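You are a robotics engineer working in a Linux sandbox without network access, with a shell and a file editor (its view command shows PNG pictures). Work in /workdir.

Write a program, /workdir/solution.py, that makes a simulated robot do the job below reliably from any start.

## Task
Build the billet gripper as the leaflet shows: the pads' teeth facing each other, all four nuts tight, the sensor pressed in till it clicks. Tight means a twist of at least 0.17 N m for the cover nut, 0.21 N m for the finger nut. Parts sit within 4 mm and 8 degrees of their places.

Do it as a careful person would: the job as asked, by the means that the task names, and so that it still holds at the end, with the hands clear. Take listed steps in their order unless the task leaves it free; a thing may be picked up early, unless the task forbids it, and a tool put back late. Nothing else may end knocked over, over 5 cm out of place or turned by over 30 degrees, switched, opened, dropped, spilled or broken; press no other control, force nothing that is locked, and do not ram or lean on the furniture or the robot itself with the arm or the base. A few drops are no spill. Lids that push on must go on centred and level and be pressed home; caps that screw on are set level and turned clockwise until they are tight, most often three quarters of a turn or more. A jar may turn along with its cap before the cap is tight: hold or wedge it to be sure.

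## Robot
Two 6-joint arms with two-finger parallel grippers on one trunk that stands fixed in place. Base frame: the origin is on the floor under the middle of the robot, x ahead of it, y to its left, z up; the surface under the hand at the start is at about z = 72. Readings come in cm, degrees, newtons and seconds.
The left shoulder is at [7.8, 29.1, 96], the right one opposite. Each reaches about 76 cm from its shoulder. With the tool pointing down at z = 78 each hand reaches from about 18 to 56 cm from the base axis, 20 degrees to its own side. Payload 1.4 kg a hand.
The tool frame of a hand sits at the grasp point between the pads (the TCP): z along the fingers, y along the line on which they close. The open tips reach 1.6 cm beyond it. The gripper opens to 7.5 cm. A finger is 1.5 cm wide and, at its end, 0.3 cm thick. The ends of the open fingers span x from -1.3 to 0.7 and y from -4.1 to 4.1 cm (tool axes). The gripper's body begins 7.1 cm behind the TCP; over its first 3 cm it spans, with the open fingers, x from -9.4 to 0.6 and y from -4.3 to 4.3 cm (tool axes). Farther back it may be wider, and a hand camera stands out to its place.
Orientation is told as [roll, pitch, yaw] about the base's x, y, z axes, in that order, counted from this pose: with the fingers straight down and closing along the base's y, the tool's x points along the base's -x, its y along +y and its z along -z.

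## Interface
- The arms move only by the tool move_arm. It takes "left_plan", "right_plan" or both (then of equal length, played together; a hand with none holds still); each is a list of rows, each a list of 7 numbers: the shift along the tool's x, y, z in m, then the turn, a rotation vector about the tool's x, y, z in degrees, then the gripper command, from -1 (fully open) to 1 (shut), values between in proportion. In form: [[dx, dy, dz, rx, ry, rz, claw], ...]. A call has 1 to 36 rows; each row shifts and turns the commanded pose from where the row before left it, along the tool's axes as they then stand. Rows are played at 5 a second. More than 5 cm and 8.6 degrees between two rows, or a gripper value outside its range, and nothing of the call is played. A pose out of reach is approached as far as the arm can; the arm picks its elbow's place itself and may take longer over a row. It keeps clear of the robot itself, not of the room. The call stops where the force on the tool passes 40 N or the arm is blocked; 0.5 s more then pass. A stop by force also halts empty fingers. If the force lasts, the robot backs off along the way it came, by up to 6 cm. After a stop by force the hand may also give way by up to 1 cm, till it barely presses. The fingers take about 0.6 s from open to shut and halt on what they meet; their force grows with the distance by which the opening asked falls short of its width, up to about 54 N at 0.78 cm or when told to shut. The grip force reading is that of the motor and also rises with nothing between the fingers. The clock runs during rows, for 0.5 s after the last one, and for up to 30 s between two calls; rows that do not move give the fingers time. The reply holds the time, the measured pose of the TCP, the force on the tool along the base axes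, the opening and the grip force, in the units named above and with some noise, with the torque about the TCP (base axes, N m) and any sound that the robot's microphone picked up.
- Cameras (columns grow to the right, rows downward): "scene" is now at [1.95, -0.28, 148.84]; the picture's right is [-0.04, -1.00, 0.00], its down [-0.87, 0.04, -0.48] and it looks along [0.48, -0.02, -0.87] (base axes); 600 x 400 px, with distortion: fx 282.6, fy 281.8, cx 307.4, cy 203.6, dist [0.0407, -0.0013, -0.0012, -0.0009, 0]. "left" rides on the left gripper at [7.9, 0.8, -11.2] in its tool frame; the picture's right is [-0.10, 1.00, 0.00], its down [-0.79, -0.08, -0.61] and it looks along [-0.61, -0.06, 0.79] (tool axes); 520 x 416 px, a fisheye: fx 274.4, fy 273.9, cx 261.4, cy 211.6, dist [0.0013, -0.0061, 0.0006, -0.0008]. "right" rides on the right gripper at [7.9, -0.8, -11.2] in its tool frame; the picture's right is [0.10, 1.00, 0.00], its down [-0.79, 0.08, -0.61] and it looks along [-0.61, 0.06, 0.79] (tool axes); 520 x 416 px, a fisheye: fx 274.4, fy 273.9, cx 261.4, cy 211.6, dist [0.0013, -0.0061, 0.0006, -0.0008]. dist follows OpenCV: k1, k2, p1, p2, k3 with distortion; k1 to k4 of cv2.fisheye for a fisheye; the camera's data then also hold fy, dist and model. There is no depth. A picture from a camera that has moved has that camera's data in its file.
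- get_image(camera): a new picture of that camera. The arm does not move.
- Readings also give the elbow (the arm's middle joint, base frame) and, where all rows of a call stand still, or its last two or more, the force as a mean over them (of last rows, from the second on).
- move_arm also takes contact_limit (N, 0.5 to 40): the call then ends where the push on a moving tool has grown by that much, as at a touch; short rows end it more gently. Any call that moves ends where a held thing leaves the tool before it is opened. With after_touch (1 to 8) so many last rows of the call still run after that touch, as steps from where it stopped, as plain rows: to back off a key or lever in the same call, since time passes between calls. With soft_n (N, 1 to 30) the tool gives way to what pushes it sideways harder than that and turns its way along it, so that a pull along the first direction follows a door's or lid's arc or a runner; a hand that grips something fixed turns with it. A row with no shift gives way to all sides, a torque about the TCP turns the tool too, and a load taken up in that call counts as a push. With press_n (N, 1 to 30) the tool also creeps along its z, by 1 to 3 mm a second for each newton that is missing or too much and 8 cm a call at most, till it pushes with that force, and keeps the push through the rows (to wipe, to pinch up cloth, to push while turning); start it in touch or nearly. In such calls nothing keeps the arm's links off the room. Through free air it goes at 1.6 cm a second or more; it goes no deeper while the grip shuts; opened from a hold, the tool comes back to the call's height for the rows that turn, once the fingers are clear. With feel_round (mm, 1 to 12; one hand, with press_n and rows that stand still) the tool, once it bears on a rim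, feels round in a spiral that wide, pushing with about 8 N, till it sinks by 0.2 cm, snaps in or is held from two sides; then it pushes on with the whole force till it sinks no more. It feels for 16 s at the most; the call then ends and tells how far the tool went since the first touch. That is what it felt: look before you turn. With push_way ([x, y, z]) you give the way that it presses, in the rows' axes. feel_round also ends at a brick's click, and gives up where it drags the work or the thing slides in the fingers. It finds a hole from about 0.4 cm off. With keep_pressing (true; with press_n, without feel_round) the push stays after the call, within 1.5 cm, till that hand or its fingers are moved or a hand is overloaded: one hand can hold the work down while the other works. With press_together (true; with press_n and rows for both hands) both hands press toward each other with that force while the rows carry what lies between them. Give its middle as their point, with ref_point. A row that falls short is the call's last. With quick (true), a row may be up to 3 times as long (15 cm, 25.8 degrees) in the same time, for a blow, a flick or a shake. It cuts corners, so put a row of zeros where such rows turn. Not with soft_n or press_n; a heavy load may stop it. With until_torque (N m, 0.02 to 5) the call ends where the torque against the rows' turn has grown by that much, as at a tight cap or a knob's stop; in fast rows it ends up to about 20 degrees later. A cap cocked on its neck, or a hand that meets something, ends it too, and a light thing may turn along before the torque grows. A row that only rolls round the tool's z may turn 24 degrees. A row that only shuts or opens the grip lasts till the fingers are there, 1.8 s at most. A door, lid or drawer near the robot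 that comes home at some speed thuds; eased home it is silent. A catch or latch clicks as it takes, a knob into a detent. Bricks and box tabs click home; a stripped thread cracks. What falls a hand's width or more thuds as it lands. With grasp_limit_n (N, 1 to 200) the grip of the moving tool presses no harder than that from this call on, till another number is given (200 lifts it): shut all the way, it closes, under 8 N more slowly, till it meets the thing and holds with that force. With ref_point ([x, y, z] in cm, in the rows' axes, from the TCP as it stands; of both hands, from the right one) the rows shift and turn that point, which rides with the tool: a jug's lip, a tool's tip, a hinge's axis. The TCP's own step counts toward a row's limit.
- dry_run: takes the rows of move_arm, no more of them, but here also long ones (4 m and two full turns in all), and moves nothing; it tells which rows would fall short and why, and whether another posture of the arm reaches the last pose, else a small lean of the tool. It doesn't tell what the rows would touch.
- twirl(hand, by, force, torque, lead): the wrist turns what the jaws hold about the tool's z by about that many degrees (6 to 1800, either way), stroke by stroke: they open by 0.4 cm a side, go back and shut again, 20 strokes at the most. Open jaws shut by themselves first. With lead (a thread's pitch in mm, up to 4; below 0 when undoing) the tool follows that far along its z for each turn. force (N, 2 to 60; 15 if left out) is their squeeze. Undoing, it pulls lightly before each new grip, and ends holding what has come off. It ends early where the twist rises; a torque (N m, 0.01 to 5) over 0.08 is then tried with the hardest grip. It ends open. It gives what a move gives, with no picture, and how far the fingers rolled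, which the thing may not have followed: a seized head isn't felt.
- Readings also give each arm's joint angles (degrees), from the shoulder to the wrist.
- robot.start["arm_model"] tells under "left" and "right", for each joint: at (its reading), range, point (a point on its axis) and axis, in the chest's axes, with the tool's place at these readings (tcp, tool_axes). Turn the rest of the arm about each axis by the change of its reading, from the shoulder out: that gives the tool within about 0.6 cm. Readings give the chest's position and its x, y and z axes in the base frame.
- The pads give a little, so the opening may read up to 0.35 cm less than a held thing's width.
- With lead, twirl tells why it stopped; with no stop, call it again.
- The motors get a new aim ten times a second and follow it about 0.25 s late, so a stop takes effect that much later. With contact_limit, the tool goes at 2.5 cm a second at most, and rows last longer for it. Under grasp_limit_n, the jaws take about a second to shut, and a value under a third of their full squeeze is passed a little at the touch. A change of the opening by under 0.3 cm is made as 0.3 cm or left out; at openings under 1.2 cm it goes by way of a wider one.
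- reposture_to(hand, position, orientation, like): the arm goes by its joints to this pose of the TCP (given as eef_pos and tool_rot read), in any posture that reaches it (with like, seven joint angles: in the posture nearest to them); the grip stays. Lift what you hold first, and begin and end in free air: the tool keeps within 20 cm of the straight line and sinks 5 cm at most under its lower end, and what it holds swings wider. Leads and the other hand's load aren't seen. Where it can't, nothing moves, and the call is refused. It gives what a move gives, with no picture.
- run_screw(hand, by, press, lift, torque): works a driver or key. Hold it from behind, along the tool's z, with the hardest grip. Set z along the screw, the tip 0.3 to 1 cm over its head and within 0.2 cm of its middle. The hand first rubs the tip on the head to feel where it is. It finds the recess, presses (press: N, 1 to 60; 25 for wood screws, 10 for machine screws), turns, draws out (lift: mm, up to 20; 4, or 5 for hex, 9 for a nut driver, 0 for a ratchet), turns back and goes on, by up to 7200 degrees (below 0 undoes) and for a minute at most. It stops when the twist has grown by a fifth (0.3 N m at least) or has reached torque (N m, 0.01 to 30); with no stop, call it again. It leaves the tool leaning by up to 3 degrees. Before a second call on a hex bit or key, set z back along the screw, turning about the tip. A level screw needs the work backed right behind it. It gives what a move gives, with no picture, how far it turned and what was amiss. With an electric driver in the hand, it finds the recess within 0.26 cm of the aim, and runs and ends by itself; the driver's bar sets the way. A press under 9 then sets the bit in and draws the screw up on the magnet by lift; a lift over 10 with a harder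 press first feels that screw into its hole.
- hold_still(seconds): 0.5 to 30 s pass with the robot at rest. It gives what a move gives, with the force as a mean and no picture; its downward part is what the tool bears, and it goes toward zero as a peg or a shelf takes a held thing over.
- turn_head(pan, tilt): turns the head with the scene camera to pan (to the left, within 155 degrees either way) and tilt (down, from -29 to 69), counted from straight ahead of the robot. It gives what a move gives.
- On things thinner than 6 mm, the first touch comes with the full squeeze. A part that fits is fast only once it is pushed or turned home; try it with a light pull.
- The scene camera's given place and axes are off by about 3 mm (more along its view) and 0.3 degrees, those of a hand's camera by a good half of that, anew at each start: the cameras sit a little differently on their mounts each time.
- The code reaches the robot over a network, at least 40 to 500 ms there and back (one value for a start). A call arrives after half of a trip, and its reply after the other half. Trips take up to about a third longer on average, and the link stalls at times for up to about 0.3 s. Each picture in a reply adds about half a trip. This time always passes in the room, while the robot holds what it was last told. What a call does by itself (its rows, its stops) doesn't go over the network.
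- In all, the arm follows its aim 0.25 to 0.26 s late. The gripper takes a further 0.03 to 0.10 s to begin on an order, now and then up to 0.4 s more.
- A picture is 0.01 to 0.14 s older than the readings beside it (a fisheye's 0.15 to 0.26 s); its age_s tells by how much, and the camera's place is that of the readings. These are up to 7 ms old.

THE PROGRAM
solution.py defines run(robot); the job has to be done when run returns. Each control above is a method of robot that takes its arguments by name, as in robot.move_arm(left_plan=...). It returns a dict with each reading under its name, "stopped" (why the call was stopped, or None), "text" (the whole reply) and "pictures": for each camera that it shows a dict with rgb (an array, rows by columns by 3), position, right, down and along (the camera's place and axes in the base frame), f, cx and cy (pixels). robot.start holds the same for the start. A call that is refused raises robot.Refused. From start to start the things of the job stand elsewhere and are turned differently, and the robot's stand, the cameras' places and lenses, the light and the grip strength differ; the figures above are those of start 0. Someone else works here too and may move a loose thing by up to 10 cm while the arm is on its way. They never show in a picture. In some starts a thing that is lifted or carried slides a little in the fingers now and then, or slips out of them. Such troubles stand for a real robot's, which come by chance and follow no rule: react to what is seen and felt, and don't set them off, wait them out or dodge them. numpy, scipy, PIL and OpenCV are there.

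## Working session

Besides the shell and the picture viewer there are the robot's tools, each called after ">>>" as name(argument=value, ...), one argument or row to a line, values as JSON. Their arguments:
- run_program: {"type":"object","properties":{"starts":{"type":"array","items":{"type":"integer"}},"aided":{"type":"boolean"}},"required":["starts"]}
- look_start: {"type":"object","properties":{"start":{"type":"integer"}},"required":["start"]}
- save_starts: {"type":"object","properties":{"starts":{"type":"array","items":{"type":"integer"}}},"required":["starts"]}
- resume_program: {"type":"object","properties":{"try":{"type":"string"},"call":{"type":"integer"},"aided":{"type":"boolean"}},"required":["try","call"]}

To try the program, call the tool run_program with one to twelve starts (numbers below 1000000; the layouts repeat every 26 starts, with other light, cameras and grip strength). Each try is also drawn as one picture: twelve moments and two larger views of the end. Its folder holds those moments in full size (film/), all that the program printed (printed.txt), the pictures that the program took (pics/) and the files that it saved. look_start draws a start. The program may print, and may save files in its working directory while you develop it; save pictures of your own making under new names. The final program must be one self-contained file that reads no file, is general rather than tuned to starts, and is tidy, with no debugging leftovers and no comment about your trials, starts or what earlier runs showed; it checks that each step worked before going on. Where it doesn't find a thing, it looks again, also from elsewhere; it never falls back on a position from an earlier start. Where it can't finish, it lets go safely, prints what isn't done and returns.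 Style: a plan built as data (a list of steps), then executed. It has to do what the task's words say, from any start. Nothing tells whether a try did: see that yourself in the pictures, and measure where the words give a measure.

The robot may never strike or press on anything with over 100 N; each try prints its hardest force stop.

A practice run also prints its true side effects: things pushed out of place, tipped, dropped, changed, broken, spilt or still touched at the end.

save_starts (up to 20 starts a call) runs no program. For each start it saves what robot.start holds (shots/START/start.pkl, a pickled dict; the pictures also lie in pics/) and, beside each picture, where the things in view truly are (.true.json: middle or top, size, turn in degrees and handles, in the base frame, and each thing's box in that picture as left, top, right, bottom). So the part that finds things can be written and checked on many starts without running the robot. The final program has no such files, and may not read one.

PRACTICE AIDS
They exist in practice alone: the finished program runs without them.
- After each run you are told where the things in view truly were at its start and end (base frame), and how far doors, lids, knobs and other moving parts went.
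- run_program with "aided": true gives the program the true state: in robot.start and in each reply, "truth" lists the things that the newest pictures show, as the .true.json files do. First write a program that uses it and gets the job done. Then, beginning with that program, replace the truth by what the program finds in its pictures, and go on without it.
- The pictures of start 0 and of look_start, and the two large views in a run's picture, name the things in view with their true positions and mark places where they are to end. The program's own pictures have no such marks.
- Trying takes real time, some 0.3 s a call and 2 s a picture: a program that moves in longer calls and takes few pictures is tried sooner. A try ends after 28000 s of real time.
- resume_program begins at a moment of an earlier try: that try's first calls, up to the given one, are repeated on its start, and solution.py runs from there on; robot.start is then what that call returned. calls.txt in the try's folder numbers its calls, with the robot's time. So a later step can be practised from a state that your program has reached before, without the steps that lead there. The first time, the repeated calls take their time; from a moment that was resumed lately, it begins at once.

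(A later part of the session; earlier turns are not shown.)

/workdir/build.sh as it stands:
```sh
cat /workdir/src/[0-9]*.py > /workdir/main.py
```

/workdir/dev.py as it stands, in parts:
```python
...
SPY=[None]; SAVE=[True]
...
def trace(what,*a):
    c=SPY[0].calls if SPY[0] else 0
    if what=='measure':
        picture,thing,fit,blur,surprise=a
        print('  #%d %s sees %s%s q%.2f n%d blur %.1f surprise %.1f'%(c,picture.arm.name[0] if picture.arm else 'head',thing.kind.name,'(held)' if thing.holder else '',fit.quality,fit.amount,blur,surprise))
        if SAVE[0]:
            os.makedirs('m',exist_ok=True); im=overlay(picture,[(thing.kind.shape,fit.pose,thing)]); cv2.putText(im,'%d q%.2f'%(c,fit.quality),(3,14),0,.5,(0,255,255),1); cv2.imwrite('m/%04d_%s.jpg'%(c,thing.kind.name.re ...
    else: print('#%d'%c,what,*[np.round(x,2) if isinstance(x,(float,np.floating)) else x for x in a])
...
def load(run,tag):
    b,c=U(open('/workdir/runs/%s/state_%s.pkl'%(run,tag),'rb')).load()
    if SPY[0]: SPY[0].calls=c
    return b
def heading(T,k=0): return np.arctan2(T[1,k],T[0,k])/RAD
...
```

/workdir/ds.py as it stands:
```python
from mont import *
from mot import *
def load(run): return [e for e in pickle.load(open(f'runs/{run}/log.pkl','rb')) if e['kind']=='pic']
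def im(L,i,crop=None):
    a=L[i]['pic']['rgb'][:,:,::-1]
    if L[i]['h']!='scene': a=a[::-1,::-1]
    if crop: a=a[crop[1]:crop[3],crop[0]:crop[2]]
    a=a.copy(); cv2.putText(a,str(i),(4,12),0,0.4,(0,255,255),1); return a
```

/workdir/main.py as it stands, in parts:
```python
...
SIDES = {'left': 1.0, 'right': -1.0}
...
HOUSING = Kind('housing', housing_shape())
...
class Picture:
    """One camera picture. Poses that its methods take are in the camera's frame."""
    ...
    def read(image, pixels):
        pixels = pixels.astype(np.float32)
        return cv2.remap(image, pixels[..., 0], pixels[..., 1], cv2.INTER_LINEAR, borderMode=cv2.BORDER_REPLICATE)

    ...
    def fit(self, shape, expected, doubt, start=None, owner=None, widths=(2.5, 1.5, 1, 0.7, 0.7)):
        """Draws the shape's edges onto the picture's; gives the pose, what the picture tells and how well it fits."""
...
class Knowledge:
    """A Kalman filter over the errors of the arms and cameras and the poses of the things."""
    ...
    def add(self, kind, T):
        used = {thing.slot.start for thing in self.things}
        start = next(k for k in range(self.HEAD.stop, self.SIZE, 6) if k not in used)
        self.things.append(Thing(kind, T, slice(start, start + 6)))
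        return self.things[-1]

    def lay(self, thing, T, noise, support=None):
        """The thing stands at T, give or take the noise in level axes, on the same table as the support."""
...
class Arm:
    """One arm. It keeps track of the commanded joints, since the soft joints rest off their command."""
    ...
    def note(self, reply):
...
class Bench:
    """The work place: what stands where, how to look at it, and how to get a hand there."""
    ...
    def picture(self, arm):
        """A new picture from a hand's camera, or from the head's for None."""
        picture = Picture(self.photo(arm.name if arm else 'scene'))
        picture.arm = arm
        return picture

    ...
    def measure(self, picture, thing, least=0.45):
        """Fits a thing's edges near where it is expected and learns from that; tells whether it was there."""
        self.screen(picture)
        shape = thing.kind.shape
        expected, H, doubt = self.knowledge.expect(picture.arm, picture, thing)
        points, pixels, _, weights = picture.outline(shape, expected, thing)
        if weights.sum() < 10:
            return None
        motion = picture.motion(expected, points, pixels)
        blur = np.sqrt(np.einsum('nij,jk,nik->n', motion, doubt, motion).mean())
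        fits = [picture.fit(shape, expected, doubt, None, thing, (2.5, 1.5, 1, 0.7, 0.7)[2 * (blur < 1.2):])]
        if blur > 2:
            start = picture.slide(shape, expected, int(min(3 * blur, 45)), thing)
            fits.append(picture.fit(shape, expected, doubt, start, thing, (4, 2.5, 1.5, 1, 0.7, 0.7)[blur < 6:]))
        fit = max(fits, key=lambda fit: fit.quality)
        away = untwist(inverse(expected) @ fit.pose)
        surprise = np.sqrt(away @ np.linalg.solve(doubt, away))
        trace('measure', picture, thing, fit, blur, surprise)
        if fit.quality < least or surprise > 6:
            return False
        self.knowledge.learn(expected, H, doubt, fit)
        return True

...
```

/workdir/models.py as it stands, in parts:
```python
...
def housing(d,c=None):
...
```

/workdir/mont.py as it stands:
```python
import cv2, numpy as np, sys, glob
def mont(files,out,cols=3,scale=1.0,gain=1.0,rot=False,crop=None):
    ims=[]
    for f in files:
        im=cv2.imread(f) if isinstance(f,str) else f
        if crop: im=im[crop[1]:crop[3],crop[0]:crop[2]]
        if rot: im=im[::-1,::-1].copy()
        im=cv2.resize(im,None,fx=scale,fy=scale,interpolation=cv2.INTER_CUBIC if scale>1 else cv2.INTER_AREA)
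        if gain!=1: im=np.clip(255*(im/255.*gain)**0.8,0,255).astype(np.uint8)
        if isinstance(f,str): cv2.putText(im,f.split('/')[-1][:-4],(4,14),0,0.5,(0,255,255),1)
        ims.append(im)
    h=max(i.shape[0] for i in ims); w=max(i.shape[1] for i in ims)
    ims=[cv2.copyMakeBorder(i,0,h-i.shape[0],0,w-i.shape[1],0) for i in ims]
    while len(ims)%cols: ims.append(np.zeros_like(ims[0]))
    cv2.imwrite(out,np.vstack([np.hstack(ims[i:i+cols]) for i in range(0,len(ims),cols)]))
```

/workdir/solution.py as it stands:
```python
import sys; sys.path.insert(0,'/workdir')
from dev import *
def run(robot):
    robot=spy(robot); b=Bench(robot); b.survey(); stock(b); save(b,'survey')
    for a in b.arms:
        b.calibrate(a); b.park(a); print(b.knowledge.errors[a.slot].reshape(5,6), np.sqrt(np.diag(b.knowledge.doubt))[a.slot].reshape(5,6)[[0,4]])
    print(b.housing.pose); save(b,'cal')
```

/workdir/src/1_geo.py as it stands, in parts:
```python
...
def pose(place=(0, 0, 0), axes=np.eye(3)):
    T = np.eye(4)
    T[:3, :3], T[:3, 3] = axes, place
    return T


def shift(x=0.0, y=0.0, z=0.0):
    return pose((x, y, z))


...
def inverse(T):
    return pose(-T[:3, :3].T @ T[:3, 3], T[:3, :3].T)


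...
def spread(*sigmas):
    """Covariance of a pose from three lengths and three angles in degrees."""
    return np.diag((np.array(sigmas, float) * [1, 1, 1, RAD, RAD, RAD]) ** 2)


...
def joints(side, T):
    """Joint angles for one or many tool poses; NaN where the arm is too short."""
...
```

>>> run_program(
  starts=[2],
)

```text
start 2: the program crashed; ended at 10 s after 9 calls; force stops 0; side effects: none; picture: runs/009_start2/film.png
truly, at the start (base frame, cm): wedge piston middle [60.2, 24.7, 75.4], turned -122.0 degrees; cover plate middle [39.0, 44.0, 72.5], turned 175.0 degrees; jaw slider middle [61.2, -0.6, 74.8], turned 127.0 degrees; gripper finger middle [36.5, 26.5, 72.8], turned 140.0 degrees; toothed pad middle [51.2, -8.0, 72.8], turned -100.0 degrees; jaw slider middle [38.3, -25.3, 74.8], turned 48.0 degrees; gripper finger middle [56.8, 37.0, 72.8], turned 106.0 degrees; toothed pad middle [58.5, -28.3, 72.8], turned -116.0 degrees; cover nut middle [62.4, 12.1, 72.7], turned 141.0 degrees; finger nut middle [35.1, -14.8, 72.7], turned 116.0 degrees; cover nut middle [37.7, 17.7, 72.7], turned 149.0 degrees; finger nut middle [40.3, 0.6, 72.7], turned -36.0 degrees; jaw sensor middle [44.0, -14.4, 72.8], turned -147.0 degrees; short billet middle [39.8, -47.5, 73.6], turned -87.0 degrees; short billet middle [39.8, -56.0, 73.6], turned -94.0 degrees; short billet middle [52.8, -47.5, 73.6], turned 88.0 degrees
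truly, at the end (base frame, cm): wedge piston middle [60.2, 24.7, 75.4], turned -122.0 degrees; cover plate middle [39.0, 44.0, 72.5], turned 175.0 degrees; jaw slider middle [61.2, -0.6, 74.8], turned 127.0 degrees; gripper finger middle [36.5, 26.5, 72.8], turned 140.0 degrees; toothed pad middle [51.2, -8.0, 72.8], turned -100.0 degrees; jaw slider middle [38.3, -25.3, 74.8], turned 48.0 degrees; gripper finger middle [56.8, 37.0, 72.8], turned 106.0 degrees; toothed pad middle [58.5, -28.3, 72.8], turned -116.0 degrees; cover nut middle [62.4, 12.1, 72.7], turned 141.0 degrees; finger nut middle [35.1, -14.8, 72.7], turned 116.0 degrees; cover nut middle [37.7, 17.7, 72.7], turned 149.0 degrees; finger nut middle [40.3, 0.6, 72.7], turned -36.0 degrees; jaw sensor middle [44.0, -14.4, 72.8], turned -147.0 degrees; short billet middle [39.8, -56.0, 73.6], turned -94.0 degrees; short billet middle [39.8, -47.5, 73.6], turned -87.0 degrees; short billet middle [52.8, -56.0, 73.6], turned -92.0 degrees
Traceback (most recent call last):
  File "solution.py", line 4, in run
    robot=spy(robot); b=Bench(robot); b.survey(); stock(b); save(b,'survey')
                                      ~~~~~~~~^^
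  File "/workdir/main.py", line 1295, in survey
    self.measure(picture, self.housing, 0.3)
    ~~~~~~~~~~~~^^^^^^^^^^^^^^^^^^^^^^^^^^^^
  File "/workdir/main.py", line 1191, in measure
    fits.append(picture.fit(shape, expected, doubt, start, thing, (4, 2.5, 1.5, 1, 0.7, 0.7)[blur < 6:]))
                                                                  ~~~~~~~~~~~~~~~~~~~~~~~~~~^^^^^^^^^^^
TypeError: slice indices must be integers or None or have an __index__ method
```

```bash
cd /workdir; sed -i 's/\[2 \* (blur < 1.2):\]/[2 if blur < 1.2 else 0:]/; s/\[blur < 6:\]/[1 if blur < 6 else 0:]/' src/6_look.py; sh build.sh; wc -l src/*; cat > chk.py <<'E'
import ast,sys,builtins
src=open('/workdir/main.py').read(); t=ast.parse(src)
names=set(dir(builtins))
for n in ast.walk(t):
    if isinstance(n,(ast.FunctionDef,ast.ClassDef)): names.add(n.name)
    if isinstance(n,ast.Name) and isinstance(n.ctx,ast.Store): names.add(n.id)
    if isinstance(n,ast.arg): names.add(n.arg)
    if isinstance(n,ast.alias): names.add(n.asname or n.name)
    if isinstance(n,ast.ExceptHandler) and n.name: names.add(n.name)
attrs={n.attr for n in ast.walk(t) if isinstance(n,ast.Attribute) and isinstance(n.ctx,ast.Store)}|names
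for n in ast.walk(t):
    if isinstance(n,ast.Name) and n.id not in names: print('undefined',n.id,n.lineno)
    if isinstance(n,ast.Attribute) and isinstance(n.value,ast.Name) and n.value.id in('self','arm','thing','bench') and n.attr not in attrs: print('attr?',n.value.id,n.attr,n.lineno)
E
echo 'python /workdir/chk.py' >> build.sh; sh build.sh
```

```text
  162 src/1_geo.py
  254 src/2_shapes.py
  299 src/3_pictures.py
  264 src/4_state.py
  148 src/5_plan.py
  259 src/6_look.py
 1386 total
```

>>> run_program(
  starts=[2],
)

```text
start 2: the program ran to its end; ended at 81 s after 39 calls; force stops 0; side effects: none; picture: runs/010_start2/film.png
truly, at the start (base frame, cm): wedge piston middle [60.2, 24.7, 75.4], turned -122.0 degrees; cover plate middle [39.0, 44.0, 72.5], turned 175.0 degrees; jaw slider middle [61.2, -0.6, 74.8], turned 127.0 degrees; gripper finger middle [36.5, 26.5, 72.8], turned 140.0 degrees; toothed pad middle [51.2, -8.0, 72.8], turned -100.0 degrees; jaw slider middle [38.3, -25.3, 74.8], turned 48.0 degrees; gripper finger middle [56.8, 37.0, 72.8], turned 106.0 degrees; toothed pad middle [58.5, -28.3, 72.8], turned -116.0 degrees; cover nut middle [62.4, 12.1, 72.7], turned 141.0 degrees; finger nut middle [35.1, -14.8, 72.7], turned 116.0 degrees; cover nut middle [37.7, 17.7, 72.7], turned 149.0 degrees; finger nut middle [40.3, 0.6, 72.7], turned -36.0 degrees; jaw sensor middle [44.0, -14.4, 72.8], turned -147.0 degrees; short billet middle [39.8, -47.5, 73.6], turned -87.0 degrees; short billet middle [39.8, -56.0, 73.6], turned -94.0 degrees; short billet middle [52.8, -47.5, 73.6], turned 88.0 degrees
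truly, at the end (base frame, cm): wedge piston middle [60.2, 24.7, 75.4], turned -122.0 degrees; cover plate middle [39.0, 44.0, 72.5], turned 175.0 degrees; jaw slider middle [61.2, -0.6, 74.8], turned 127.0 degrees; gripper finger middle [36.5, 26.5, 72.8], turned 140.0 degrees; toothed pad middle [51.2, -8.0, 72.8], turned -100.0 degrees; jaw slider middle [38.3, -25.3, 74.8], turned 48.0 degrees; gripper finger middle [56.8, 37.0, 72.8], turned 106.0 degrees; toothed pad middle [58.5, -28.3, 72.8], turned -116.0 degrees; cover nut middle [62.4, 12.1, 72.7], turned 141.0 degrees; finger nut middle [35.1, -14.8, 72.7], turned 116.0 degrees; cover nut middle [37.7, 17.7, 72.7], turned 149.0 degrees; finger nut middle [40.3, 0.6, 72.7], turned -36.0 degrees; jaw sensor middle [44.0, -14.4, 72.8], turned -147.0 degrees; short billet middle [39.8, -56.0, 73.6], turned -94.0 degrees; short billet middle [39.8, -47.5, 73.6], turned -87.0 degrees; short billet middle [52.8, -56.0, 73.6], turned -92.0 degrees
  #9 head sees housing q0.75 n222 blur 5.4 surprise 1.0
stock: housing 1.00 [50.9  9.1 76.2] -0; finger nut 0.88 [40.3  0.7 72.7] 0; pad 0.87 [51.2 -7.9 72.7] -98; finger nut 0.86 [ 35.  -14.7  72.7] 0; cover nut 0.86 [37.7 17.8 72.6] 0; cover 0.85 [39.1 44.  72.4] 175; pad 0.85 [ 58.4 -28.1  72.7] -116; piston 0.83 [60.3 24.8 75.3] 0; cover nut 0.79 [62.4 12.1 72.6] 0; finger 0.77 [36.6 26.6 72.8] 140; slider 0.75 [ 38.1 -25.1  74.7] 49; finger 0.74 [56.9 37.  72.8] 107; sensor 0.68 [ 43.9 -14.1  72.8] 123; block 0.66 [ 46.7 -23.9  73. ] -2; slider 0.65 [61.4 -0.4 74.7] 145; slider 0.51 [68.8 23.3 74.7] 13; block 0.47 [ 73.9 -15.8  73. ] 87
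== saved survey at call 9 time 9.4 real 10
  #11 l sees housing q0.70 n607 blur 29.5 surprise 2.9
  #13 l sees housing q0.71 n558 blur 4.0 surprise 4.0
  #15 l sees housing q0.70 n516 blur 3.0 surprise 1.3
  #17 l sees housing q0.69 n538 blur 2.8 surprise 3.0
  #19 l sees housing q0.72 n512 blur 3.4 surprise 2.4
  #21 l sees housing q0.75 n460 blur 1.9 surprise 3.2
  #23 l sees housing q0.75 n518 blur 1.5 surprise 2.4
[[-0.05  0.15  0.6   2.39  0.77  1.85]
 [ 0.   -0.01 -0.08  0.03 -0.26  0.01]
 [-0.17  0.01  0.03  0.05 -0.02 -0.03]
 [ 0.    0.    0.    0.    0.   -0.  ]
 [ 0.    0.02  0.68 -0.   -0.   -0.  ]] [[0.32 0.37 0.33 0.19 0.06 0.2 ]
 [0.04 0.05 0.05 0.   0.   0.  ]]
  #26 r sees housing q0.74 n592 blur 28.3 surprise 3.5
  #28 r sees housing q0.71 n564 blur 4.7 surprise 1.7
  #30 r sees housing q0.74 n477 blur 3.5 surprise 3.8
  #32 r sees housing q0.70 n360 blur 2.2 surprise 2.6
  #34 r sees housing q0.69 n333 blur 1.6 surprise 1.3
  #36 r sees housing q0.73 n551 blur 1.5 surprise 2.7
  #38 r sees housing q0.77 n509 blur 1.8 surprise 4.1
[[ 1.92 -0.57  0.18 -1.69  1.14 -0.33]
 [ 0.    0.04  0.01  0.09  0.23 -0.  ]
 [-0.02  0.06  0.12  0.08 -0.02  0.07]
 [-0.   -0.   -0.   -0.    0.   -0.  ]
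 [ 0.07  0.05  0.17 -0.    0.   -0.  ]] [[0.07 0.35 0.31 0.2  0.06 0.19]
 [0.05 0.06 0.05 0.   0.   0.  ]]
[[ 1.   -0.03  0.   50.46]
 [ 0.03  1.    0.   10.17]
 [-0.   -0.    1.   72.01]
 [ 0.    0.    0.    1.  ]]
== saved cal at call 39 time 80.7 real 40
```

```bash
cd /workdir; ls runs/010_start2 runs/010_start2/pics | head -40; cat runs/010_start2/calls.txt | head -5 | cut -c1-200; python - <<'E'
s=open('dev.py').read()
s=s.replace("        picture,thing,fit,blur,surprise=a\n","""        picture,thing,fit,blur,surprise=a
        if SPY[0] and picture.arm:
            with open('meas.pkl','ab') as f: pickle.dump(dict(c=c,arm=picture.arm.name,q=picture.arm.q,cmd=picture.arm.command,mount=picture.arm.mount,kind=thing.kind.name,held=thing.holder and thing.holder.name,T=fit.pose,told=fit.told,quality=fit.quality,npic=SPY[0].npic),f)
""")
s+='''
def meas(run):
    out=[]
    with open('/workdir/runs/%s/meas.pkl'%run,'rb') as f:
        while True:
            try: out.append(pickle.load(f))
            except EOFError: return out
'''
open('dev.py','w').write(s)
E
cat > t9.py <<'E'
from dev import *
import ds
SAVE[0]=False
L=ds.load('006_start0')
class R: pass
r=R(); r.start=pickle.load(open('shots/0/start.pkl','rb'))
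b=Bench.__new__(Bench); b.knowledge=Knowledge(); b.arms=[Arm(r,n,b.knowledge) for n in SIDES]; b.wall=[]
A={a.name:a for a in b.arms}
for a in b.arms: a.mount=inverse(a.told)@Picture(r.start['pictures'][a.name]).told
b.housing=b.knowledge.add(HOUSING,shift(51,-1,72)); b.housing.fitted=True; b.knowledge.lay(b.housing,b.housing.pose,spread(1,1,.2,.02,.02,2))
main.trace=lambda w,p,t,f,bl,s: print('q%.2f blur %.1f sur %.1f'%(f.quality,bl,s),end=' ')
for i,e in enumerate(L):
    if 25<i<45 or i>69: continue
    for a in b.arms: a.note(e['r']); a.command=joints(a.side,pose(*e['cmd'][a.name]))
    p=Picture(e['pic']); p.arm=A.get(e['h']); b.measure(p,b.housing); K=b.knowledge
    print(i,b.housing.pose[:3,3],'%.2f'%heading(b.housing.pose),np.sqrt(np.diag(K.doubt))[b.housing.slot]*[1,1,1,57,57,57],K.errors[p.arm.slot][[0,1,2,3,4,5,24,25,26]] if p.arm else '')
E
python t9.py | awk 'NR<12||NR%4==0'
```

```text
runs/010_start2:
calls.txt
film
film.png
m
pics
printed.txt
solution.py
state_cal.pkl
state_survey.pkl

runs/010_start2/pics:
000_left.json
000_left.png
000_right.json
000_right.png
000_scene.json
000_scene.png
001_left.json
001_left.png
003_right.json
003_right.png
008_scene.json
008_scene.png
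010_scene.json
010_scene.png
013_left.json
013_left.png
015_left.json
015_left.png
018_left.json
018_left.png
020_left.json
020_left.png
023_left.json
023_left.png
026_left.json
026_left.png
028_left.json
028_left.png
1 0.1 s get_image
2 1.0 s reposture_to
3 1.2 s get_image
4 2.1 s reposture_to
5 4.8 s move_arm
q0.74 blur 5.1 sur 0.9 0 [50.87 -0.98 72.05] 0.14 [0.47 0.46 0.19 0.02 0.02 0.4 ] 
q0.74 blur 33.9 sur 1.7 1 [51.11 -1.06 72.07] 0.19 [0.33 0.37 0.18 0.02 0.02 0.39] [ 0.64 -0.11  0.19 -1.1   1.06 -2.42 -0.   -0.03 -0.03]
q0.73 blur 4.1 sur 1.6 2 [51.18 -0.89 72.07] 0.03 [0.28 0.33 0.18 0.02 0.02 0.34] [ 0.46 -0.07 -0.07 -1.23  0.8  -2.66  0.06  0.01 -0.07]
q0.76 blur 2.6 sur 1.5 3 [51.24 -0.83 72.03] -0.05 [0.23 0.3  0.18 0.02 0.02 0.33] [ 0.29 -0.24 -0.08 -1.41  0.65 -2.96  0.03  0.03 -0.13]
4 [51.24 -0.83 72.03] -0.05 [0.23 0.3  0.18 0.02 0.02 0.33] 
q0.74 blur 3.4 sur 1.2 5 [51.28 -0.88 72.  ] -0.02 [0.22 0.27 0.18 0.02 0.02 0.32] [ 0.4  -0.27 -0.14 -1.44  0.65 -2.96  0.03  0.06 -0.11]
q0.72 blur 2.3 sur 1.3 6 [51.36 -0.93 72.02] -0.01 [0.2  0.26 0.17 0.02 0.02 0.32] [ 0.41 -0.17 -0.23 -1.45  0.69 -2.95  0.02  0.13 -0.07]
q0.75 blur 1.9 sur 1.3 7 [51.34 -0.91 72.03] -0.02 [0.2  0.25 0.17 0.02 0.02 0.31] [ 0.42 -0.21 -0.21 -1.43  0.66 -2.99  0.02  0.12 -0.07]
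q0.72 blur 1.2 sur 0.7 8 [51.34 -0.92 72.03] -0.02 [0.2  0.25 0.17 0.02 0.02 0.31] [ 0.42 -0.25 -0.19 -1.45  0.65 -2.98  0.02  0.13 -0.07]
q0.76 blur 1.9 sur 1.3 9 [51.37 -0.91 72.05] -0.04 [0.19 0.25 0.16 0.02 0.02 0.31] [ 0.4  -0.18 -0.17 -1.44  0.68 -3.01  0.01  0.13 -0.06]
q0.76 blur 1.2 sur 1.8 10 [51.42 -0.93 72.03] -0.05 [0.19 0.25 0.16 0.02 0.02 0.31] [ 0.38 -0.07 -0.32 -1.45  0.65 -3.03 -0.01  0.13 -0.05]
q0.71 blur 0.2 sur 0.4 11 [51.42 -0.93 72.03] -0.04 [0.18 0.24 0.16 0.02 0.02 0.3 ] 
q0.75 blur 1.1 sur 0.9 15 [51.4  -0.93 71.97] -0.03 [0.18 0.24 0.15 0.02 0.02 0.3 ] [ 0.42 -0.3  -0.06 -1.66  0.65 -2.98  0.    0.15 -0.02]
q0.74 blur 1.3 sur 1.0 19 [51.39 -0.95 71.97] -0.04 [0.17 0.23 0.14 0.02 0.02 0.29] [ 0.43 -0.28 -0.11 -1.67  0.63 -2.96  0.    0.16 -0.03]
q0.74 blur 1.2 sur 0.8 23 [51.42 -0.93 71.97] -0.06 [0.17 0.23 0.13 0.02 0.02 0.29] [ 0.4  -0.28 -0.16 -1.63  0.63 -3.02 -0.    0.15 -0.01]
q0.71 blur 4.0 sur 2.1 46 [51.35 -1.04 71.96] -0.12 [0.13 0.18 0.13 0.02 0.02 0.22] [ 0.26  0.38 -0.31 -0.48  0.54 -1.11  0.12 -0.03  0.02]
q0.75 blur 1.5 sur 1.5 50 [51.37 -1.02 71.94] -0.08 [0.1  0.15 0.13 0.02 0.02 0.18] [-0.1   0.55 -1.05 -0.39  0.4  -1.47  0.35 -0.09 -0.22]
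q0.74 blur 1.7 sur 1.4 54 [51.29 -1.15 71.92] -0.20 [0.07 0.1  0.11 0.02 0.02 0.12] [-0.16  0.54 -0.71 -0.6   0.36 -1.4   0.36 -0.09 -0.3 ]
q0.71 blur 1.1 sur 2.2 58 [51.29 -1.18 71.87] -0.17 [0.06 0.08 0.11 0.02 0.02 0.1 ] [-0.19  0.54 -0.71 -0.73  0.25 -1.47  0.32 -0.13 -0.3 ]
62 [51.31 -1.15 71.88] -0.12 [0.05 0.07 0.11 0.02 0.02 0.09] 
q0.74 blur 1.1 sur 0.5 66 [51.31 -1.17 71.86] -0.11 [0.05 0.07 0.1  0.02 0.02 0.09] [-0.22  0.67 -0.78 -0.74  0.24 -1.53  0.35 -0.08 -0.33]
```

```bash
cd /workdir && ls && wc -l src/*.py dev.py solution.py && cat src/1_geo.py
```

```text
H.pkl
__pycache__
ba.py
ba0.py
build.sh
camT.pkl
chk.py
dev.py
ds.py
geo.py
hT.pkl
hT1.0.pkl
hT1.3.pkl
hT1.5.pkl
hT1.8.pkl
hT2.2.pkl
kin.py
main.py
models.py
mont.py
mot.py
pics
plot.py
runs
shots
solution.py
src
start0
t1.py
t2.py
t3.py
t4.py
t5.py
t6.py
t7.py
t8.py
t9.py
tr.py
v
vis.py
  162 src/1_geo.py
  254 src/2_shapes.py
  299 src/3_pictures.py
  264 src/4_state.py
  148 src/5_plan.py
  259 src/6_look.py
   62 dev.py
    7 solution.py
 1455 total
"""Builds the billet gripper as the leaflet shows.

The head camera finds the housing and the loose parts, the hand cameras measure them closely, and a
Kalman filter learns the errors of the arms from those pictures. Lengths are in cm, joint angles in
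degrees, poses are 4x4 matrices in the base frame.
"""
from collections import namedtuple
from itertools import product

import cv2
import numpy as np
from scipy.spatial import ConvexHull
from scipy.spatial.transform import Rotation

TABLE = 72.0
UP = np.array([0.0, 0.0, 1.0])
RAD = np.pi / 180


def trace(*what):
    pass


class Trouble(Exception):
    """A step did not work out."""


# ---------------------------------------------------------------- rigid motions

def pose(place=(0, 0, 0), axes=np.eye(3)):
    T = np.eye(4)
    T[:3, :3], T[:3, 3] = axes, place
    return T


def shift(x=0.0, y=0.0, z=0.0):
    return pose((x, y, z))


def twist(v):
    """The pose that shifts by v[:3] and turns by the rotation vector v[3:]."""
    return pose(v[:3], cv2.Rodrigues(np.array(v[3:], float))[0])


def untwist(T):
    return np.r_[T[:3, 3], Rotation.from_matrix(T[:3, :3]).as_rotvec()]


def turn(axis, degrees):
    c, s = np.cos(degrees * RAD), np.sin(degrees * RAD)
    i, j = {'x': (1, 2), 'y': (2, 0), 'z': (0, 1)}[axis]
    T = np.eye(4)
    T[i, i], T[i, j], T[j, i], T[j, j] = c, -s, s, c
    return T


def inverse(T):
    return pose(-T[:3, :3].T @ T[:3, 3], T[:3, :3].T)


def apply(T, points):
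    return np.asarray(points, float) @ T[:3, :3].T + T[:3, 3]


def adjoint(T):
    A = np.zeros((6, 6))
    A[:3, :3] = A[3:, 3:] = T[:3, :3]
    A[:3, 3:] = np.cross(T[:3, 3], T[:3, :3].T).T
    return A


def gap(A, B):
    """Distance and angle in degrees between two poses."""
    v = untwist(inverse(A) @ B)
    return np.linalg.norm(v[:3]), np.linalg.norm(v[3:]) / RAD


def spread(*sigmas):
    """Covariance of a pose from three lengths and three angles in degrees."""
    return np.diag((np.array(sigmas, float) * [1, 1, 1, RAD, RAD, RAD]) ** 2)


def ramp(x, low, high):
    return np.clip((x - low) / (high - low), 0, 1)


# ---------------------------------------------------------------- kinematics

SIDES = {'left': 1.0, 'right': -1.0}
DOWN = turn('y', 180)
LOWEST = np.array([-148.0, -88, 17, -88, 2, -118])
HIGHEST = np.array([173.0, 118, 175, 88, 178, 118])
UPPER, FORE, CROOK, WRIST = 26.4, np.hypot(24.5, 6.0), np.arctan2(6.0, 24.5), 7.404
TOOL = np.array([4.4, 0.0, 16.635])
STIFFNESS = np.array([80.0, 80, 80, 10, 10, 10]) * RAD
FRICTION = np.array([0.3, 0.75, 0.5, 0.45, 0.35, 0.42])


def shoulder(side):
    return np.array([6.01, 30 * side, 96.01])


def chain(side, q):
    """The tool's pose, and a point on and the direction of each joint's axis."""
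    base = pose(shoulder(side)) @ turn('z', -side * q[0])
    upper = base @ shift(2) @ turn('y', q[1])
    fore = upper @ shift(z=UPPER) @ turn('y', q[2])
    link = fore @ shift(-6, 0, 24.5) @ turn('y', q[3] - 180)
    wrist = link @ shift(z=-WRIST) @ turn('x', side * (q[4] - 90))
    tool = wrist @ turn('z', side * q[5]) @ DOWN @ pose(TOOL)
    points = np.array([T[:3, 3] for T in (base, upper, fore, link, wrist, wrist)])
    pitch = base[:3, 1]
    return tool, points, np.array([-side * UP, pitch, pitch, pitch, side * link[:3, 0], side * wrist[:3, 2]])


def forward(side, q):
    return chain(side, q)[0]


def jacobian(side, q, point):
    """Shift of a point that rides with the tool, and the tool's turn, for one degree of each joint."""
    _, points, axes = chain(side, q)
    return np.vstack([np.cross(axes, point - points).T, axes.T]) * RAD


def joints(side, T):
    """Joint angles for one or many tool poses; NaN where the arm is too short."""
    R = T[..., :3, :3]
    x, y, z = np.moveaxis(T[..., :3, 3] - R @ TOOL - shoulder(side), -1, 0)
    pan = np.arctan2(y, x)
    c, s = np.cos(pan)[..., None], np.sin(pan)[..., None]
    out, across = c * R[..., 0, :] + s * R[..., 1, :], c * R[..., 1, :] - s * R[..., 0, :]
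    pitch = np.arctan2(-out[..., 2], -R[..., 2, 2])
    r, z = np.hypot(x, y) - 2 + WRIST * np.sin(pitch), z + WRIST * np.cos(pitch)
    k = (r * r + z * z - UPPER ** 2 - FORE ** 2) / (2 * UPPER * FORE)
    bend = np.arccos(np.where(np.abs(k) <= 1, k, np.nan))
    lift = np.arctan2(r, z) - np.arctan2(FORE * np.sin(bend), UPPER + FORE * np.cos(bend))
    lean, roll = np.arcsin(np.clip(across[..., 2], -1, 1)), np.arctan2(-across[..., 0], across[..., 1])
    return np.stack([-side * pan, lift, bend + CROOK, pitch + np.pi - lift - bend - CROOK,
                     np.pi / 2 + side * lean, side * roll], -1) / RAD


def room(q):
    """Degrees left to the nearest joint limit; negative when out of reach."""
    return np.nan_to_num(np.minimum(q - LOWEST, HIGHEST - q).min(-1), nan=-90.0)


def gravity_load(side, q):
    """Rough torque of the arm's own weight on each joint, in N m."""
    tool, points, axes = chain(side, q)
    masses = ((1, (points[1] + points[2]) / 2, 1.3), (2, (points[2] + points[3]) / 2, 1.0),
              (3, (points[3] + points[4]) / 2, 0.45), (4, points[4], 0.4), (5, points[4] + 7 * tool[:3, 2], 0.75))
    load = np.zeros(6)
    for last, centre, mass in masses:
        load[:last + 1] += (axes * np.cross(centre - points, -UP)).sum(1)[:last + 1] * mass * 0.0981
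    return load


def aim(place, heading, tilt):
    """Tool pose whose fingers lean from straight down towards the heading."""
    return pose(place) @ turn('z', heading) @ turn('y', -tilt) @ DOWN
```

```bash
cd /workdir && cat src/2_shapes.py
```

```text
# ---------------------------------------------------------------- shapes

Solid = namedtuple('Solid', 'corners planes colour marks')


def circle(x, y, r, z, n=12):
    a = np.arange(n) * 2 * np.pi / n
    return np.c_[x + r * np.cos(a), y + r * np.sin(a), np.full(n, z)]


def square(x0, x1, y0, y1, z):
    return np.array([(x0, y0, z), (x1, y0, z), (x1, y1, z), (x0, y1, z)], float)


class Shape:
    """A thing as coloured convex solids, with sample points on the edges that a camera can see."""

    def __init__(self, step=0.15):
        self.step, self.solids, self.cones = step, [], []
        self.points, self.tangents, self.faces = np.zeros((0, 3)), np.zeros((0, 3)), np.zeros((0, 6))

    def add_edge(self, points, tangents, faces=np.zeros(6)):
        self.points = np.vstack([self.points, points])
        self.tangents = np.vstack([self.tangents, np.broadcast_to(tangents, points.shape)])
        self.faces = np.vstack([self.faces, np.tile(faces, (len(points), 1))])

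    def line(self, a, b, faces=np.zeros(6)):
        """With the normals of its two faces, the line counts only where it is on the outline."""
        length = np.linalg.norm(b - a)
        n = max(1, round(length / self.step))
        self.add_edge(a + np.outer(np.arange(1, n + 1) / (n + 1), b - a), (b - a) / length, faces)

    def loop(self, corners, outline=0):
        for i, side in enumerate([(-1, 0), (0, -1), (1, 0), (0, 1)]):
            self.line(corners[i], corners[i - 1], [*side, 0, 0, 0, outline])

    def ring(self, x, y, r, z):
        n = max(12, round(2 * np.pi * r / self.step))
        self.add_edge(circle(x, y, r, z, n), np.cross(UP, circle(0, 0, 1, 0, n)))

    def solid(self, colour, *corners):
        corners = np.vstack(corners)
        self.solids.append(Solid(corners, np.unique(ConvexHull(corners).equations.round(5), axis=0), colour, []))

    def box(self, colour, x0, x1, y0, y1, z0, z1):
        foot, top = square(x0, x1, y0, y1, z0), square(x0, x1, y0, y1, z1)
        self.solid(colour, foot, top)
        self.loop(foot)
        self.loop(top)
        for a, b in zip(foot, top):
            self.line(a, b)

    def rod(self, colour, r, z0, z1, x=0.0, y=0.0, taper=0.0, rims='top foot'):
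        self.solid(colour, circle(x, y, r, z0), circle(x, y, r - taper, z1))
        n = max(1, round((z1 - z0) / self.step))
        self.cones.append((x, y, r, taper / (z1 - z0), z0, (np.arange(n) + 0.5) / n * (z1 - z0)))
        if 'top' in rims:
            self.ring(x, y, r - taper, z1)
        if 'foot' in rims:
            self.ring(x, y, r, z0)

    def hole(self, x, y, r, z):
        self.ring(x, y, r, z)
        self.solids[-1].marks.append((circle(x, y, r, z), None))

    def window(self, corners, colour=None):
        self.loop(corners)
        self.solids[-1].marks.append((corners, colour))

    def corners(self):
        return np.vstack([solid.corners for solid in self.solids])

    def edges(self, eye):
        """Points and directions of the fixed edges and of the round parts' outlines."""
        points, tangents = [self.points], [self.tangents]
        for x, y, r, slope, z0, z in self.cones:
            towards = np.arctan2(eye[1] - y, eye[0] - x)
            half = np.arccos(np.clip((r - slope * (eye[2] - z0)) / np.hypot(eye[0] - x, eye[1] - y), -1, 1))
            for a in (towards - half, towards + half):
                c, s = np.cos(a), np.sin(a)
                points.append(np.c_[x + (r - slope * z) * c, y + (r - slope * z) * s, z0 + z])
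                tangents.append(np.tile(np.array([-slope * c, -slope * s, 1]) / np.hypot(1, slope), (len(z), 1)))
        return np.vstack(points), np.vstack(tangents)

    def hides(self, points, eye, grow=-0.015):
        """Which points the solids cover, seen from the eye."""
        hidden = np.zeros(len(points), bool)
        for solid in self.solids:
            normals = solid.planes[:, :3].T
            rate = (eye - points) @ normals
            t = (grow - solid.planes[:, 3] - points @ normals) / np.where(np.abs(rate) < 1e-9, 1e-9, rate)
            hidden |= np.where(rate < 0, t, 0).max(1) < np.where(rate >= 0, t, 1).min(1)
        return hidden


def housing_shape():
    """x points to the back, y to the left; the label and the sensor's bracket are at the front."""
    s = Shape(0.3)
    foot, top = square(-5.5, 5.5, -12, 12, 0), square(-5.5, 5.5, -12, 12, 0.58)
    s.solid('teal', foot, top)
    s.loop(foot, -1)
    s.loop(top, 1)
    s.solid('metal', circle(0, 0, 4.1, 0.58), circle(0, 0, 4.1, 1.92))
    s.box('metal', -2.81, 2.81, -10, 10, 1.92, 6.46)
    s.window(square(-1.3, 1.3, -6.55, 6.55, 6.46), 'dark')
    s.loop(np.array([(-2.83, 2.99, 2.72), (-2.83, 9.05, 2.72), (-2.83, 9.05, 4.45), (-2.83, 2.99, 4.45)]))
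    s.box('metal', -5.19, -2.81, -9.41, -7.02, 3.92, 5.84)
    s.hole(-4.09, -8.22, 0.63, 5.84)
    for y in (8.62, -8.62):
        s.rod('metal', 0.25, 6.46, 8.55, y=y, rims='top')
    return s


def block_shape():
    s = Shape(0.2)
    s.box('white', -1.8, 1.8, -2.2, 2.2, 0, 2.15)
    s.hole(0, 0, 0.66, 2.15)
    return s


def piston_shape():
    s = Shape()
    s.rod('yellow', 1.24, 0, 1.5)
    s.rod('yellow', 1.24, 1.5, 3.5, taper=0.64, rims='')
    s.rod('yellow', 0.6, 3.5, 6.8, rims='top')
    return s


def slider_shape():
    s = Shape()
    s.box('grey', -2.45, 2.45, -1.25, 1.25, 0, 1.85)
    s.box('grey', -1.37, 1.37, -1.05, 1.05, 1.85, 3.05)
    s.box('grey', -0.77, 0.77, -0.77, 0.77, 3.05, 4.35)
    s.rod('grey', 0.36, 4.35, 5.6, rims='top')
    return s


def cover_shape():
    s = Shape(0.25)
    s.box('grey', -10, 10, -2.8, 2.8, 0, 1)
    s.hole(0, 0, 0.69, 1)
    for side in (1, -1):
        s.hole(side * 8.61, 0, 0.36, 1)
        s.window(square(side * 3.95 - 1.66, side * 3.95 + 1.66, -1.19, 1.19, 1))
    return s


def finger_shape():
    s = Shape(0.2)
    s.box('blue', -1.39, 1.39, 2.41, 5.55, 0, 1.5)
    s.window(square(-0.86, 0.86, 3.1, 4.82, 1.5))
    s.box('blue', -1.08, 1.08, -1.72, 2.41, 0, 1.45)
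    s.box('blue', -1.08, 1.08, -5.55, -1.72, 0, 0.55)
    for y in (-2.74, -4.65):
        s.rod('grey', 0.23, 0.55, 1.7, y=y, rims='top')
    return s


def pad_shape():
    """The teeth face along x."""
    s = Shape()
    s.box('orange', -1.5, 1.18, -1.7, 1.7, 0, 1.6)
    for y in (0.955, -0.955):
        s.hole(-0.41, y, 0.28, 1.6)
    s.solid('dark', square(1.18, 1.5, -1.7, 1.7, 0), square(1.18, 1.5, -1.7, 1.7, 1.55))
    return s


def nut_shape(colour, r, height, bore):
    s = Shape()
    s.rod(colour, r, 0.38, height)
    s.hole(0, 0, bore, height)
    s.solid(colour, circle(0, 0, 0.6 * r, 0), circle(0, 0, 0.6 * r, 0.38))
    return s


def sensor_shape():
    """z runs from the end that goes into the bracket to the metal tip."""
    s = Shape(0.12)
    s.rod('green', 0.6, 0, 1.76)
    s.rod('grey', 0.85, 1.76, 2.14)
    s.rod('green', 0.71, 2.14, 4.36)
    s.rod('grey', 0.47, 4.36, 5.1)
    return s


FINGER_OUTLINE = np.array([(0.7, -6.3, 2.45), (0.7, -5.5, 2.45), (0.7, -3, 1.3), (0.7, -1, 0.7), (0.7, 1.1, 0.35),
                           (0.45, 1.6, 0.3), (-0.5, 1.6, 0.3), (-1.3, 0.9, 0.35), (-3.4, -1, 0.7),
                           (-5.6, -3, 1.3), (-8.4, -5.5, 2.45), (-9, -6.3, 2.45)])


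def gripper_shape(opening):
    s = Shape()
    for side in (1, -1):
        for outline in (FINGER_OUTLINE[2:-2], FINGER_OUTLINE[[0, 1, 2, -3, -2, -1]]):
            s.solid('dark', [(x, side * (opening / 2 + k * thick), z) for x, z, thick in outline for k in (0, 1)])
    s.solid('dark', square(-9.4, 0.7, -5.2, 5.2, -20), square(-9.4, 0.7, -5.2, 5.2, -6.3))
    return s


def resting(shape, attitude):
    """The pose, over the origin, in which a shape with this attitude lies on z = 0."""
    corners = apply(attitude, shape.corners())
    return pose(np.r_[-(corners.min(0) + corners.max(0))[:2] / 2, -corners[:, 2].min()]) @ attitude


# A grip closes through a point of the thing, along its y turned by `across`. A skewed grip lets the thing
# swing round as the jaws shut. `short` is how far over its seat it has to be let go; None: not for seating.
Grip = namedtuple('Grip', 'point across width cost skew short', defaults=(0, 0, 0))
ROUND = tuple(range(0, 360, 15))


class Kind:
    """A sort of thing: how it looks, the turns that leave it the same, how it can lie and be held."""

    def __init__(self, name, shape, count=1, spins=(0,), attitudes=(np.eye(4),), grips=()):
        self.name, self.shape, self.count, self.spins, self.grips = name, shape, count, spins, grips
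        self.colour = shape.solids[0].colour
        self.rests = [resting(shape, attitude) for attitude in attitudes]
        corners = shape.corners()
        self.middle = (corners.min(0) + corners.max(0)) / 2
        self.size = np.ptp(corners, axis=0)

    def period(self, rest):
        """The turn about the vertical after which the thing looks the same again; 0 if it always does."""
        if abs(rest[2, 2]) < 0.99:
            return 360
        return 0 if self.spins == ROUND else 360 // len(self.spins)


HOUSING = Kind('housing', housing_shape())
BLOCK = Kind('block', block_shape(), spins=(0, 180))
PISTON = Kind('piston', piston_shape(), 1, ROUND, grips=[Grip((0, 0, 5.4), 0, 1.2)])
SLIDER = Kind('slider', slider_shape(), 2, (0, 180), grips=[
    Grip((0, 0, 3.05), 0, 2.1), Grip((0, 0, 3.05), 90, 2.74),
    *(Grip((0, 0, 5.2), across, 0.72, 2, short=None) for across in range(0, 180, 15))])
COVER = Kind('cover', cover_shape(), 1, (0, 180), grips=[
    *(Grip((x, 0, 0.9), 0, 5.6, abs(x) / 2) for x in (0, -2, 2, -4, 4)), Grip((0, 0, 1.2), 90, 4.58, 6, short=0.6),
    *(Grip((x, 0, 0.9), 0, 5.6, 4 + abs(x) / 2, short=None) for x in (-6, 6))])
COVER_NUT = Kind('cover nut', nut_shape('dark', 1.2, 1.4, 0.33), 2, ROUND, grips=[Grip((0, 0, 1.05), 0, 2.4)])
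FINGER = Kind('finger', finger_shape(), 2, grips=[
    Grip((0, 3.96, 0.95), 90, 2.78), Grip((0, 0.2, 0.95), 90, 2.16, short=None),
    *(Grip((0, 0.2, 0.95), 90, 2.16, 2 + abs(skew) / 20, skew, None) for skew in (-40, -20, 20, 40)),
    *(Grip((0, -2.74, 1.45), across, 0.46, 6, short=None) for across in (-30, 0, 30))])
FINGER_NUT = Kind('finger nut', nut_shape('yellow', 1.6, 1.5, 0.42), 2, ROUND, grips=[Grip((0, 0, 1.05), 0, 3.2)])
PAD = Kind('pad', pad_shape(), 2, grips=[
    Grip((0, 0, 1.0), 90, 3.0), Grip((-0.2, 0, 1.0), 0, 3.4, 0.3),
    *(Grip((0, 0, 1.0), across, width, 2 + abs(skew) / 20, skew, None)
      for across, width in ((90, 3.0), (0, 3.4)) for skew in (-30, -15, 15, 30))])
SENSOR = Kind('sensor', sensor_shape(), 1, ROUND, attitudes=[turn('y', 94)], grips=[
    Grip((0, 0, 3.3), 0, 1.42), *(Grip((0, 0, 3.3), 0, 1.42, 2 + abs(skew) / 20, skew, None) for skew in (-45, -25, 25, 45))])
PARTS = (PISTON, SLIDER, COVER, COVER_NUT, FINGER, FINGER_NUT, PAD, SENSOR)
```

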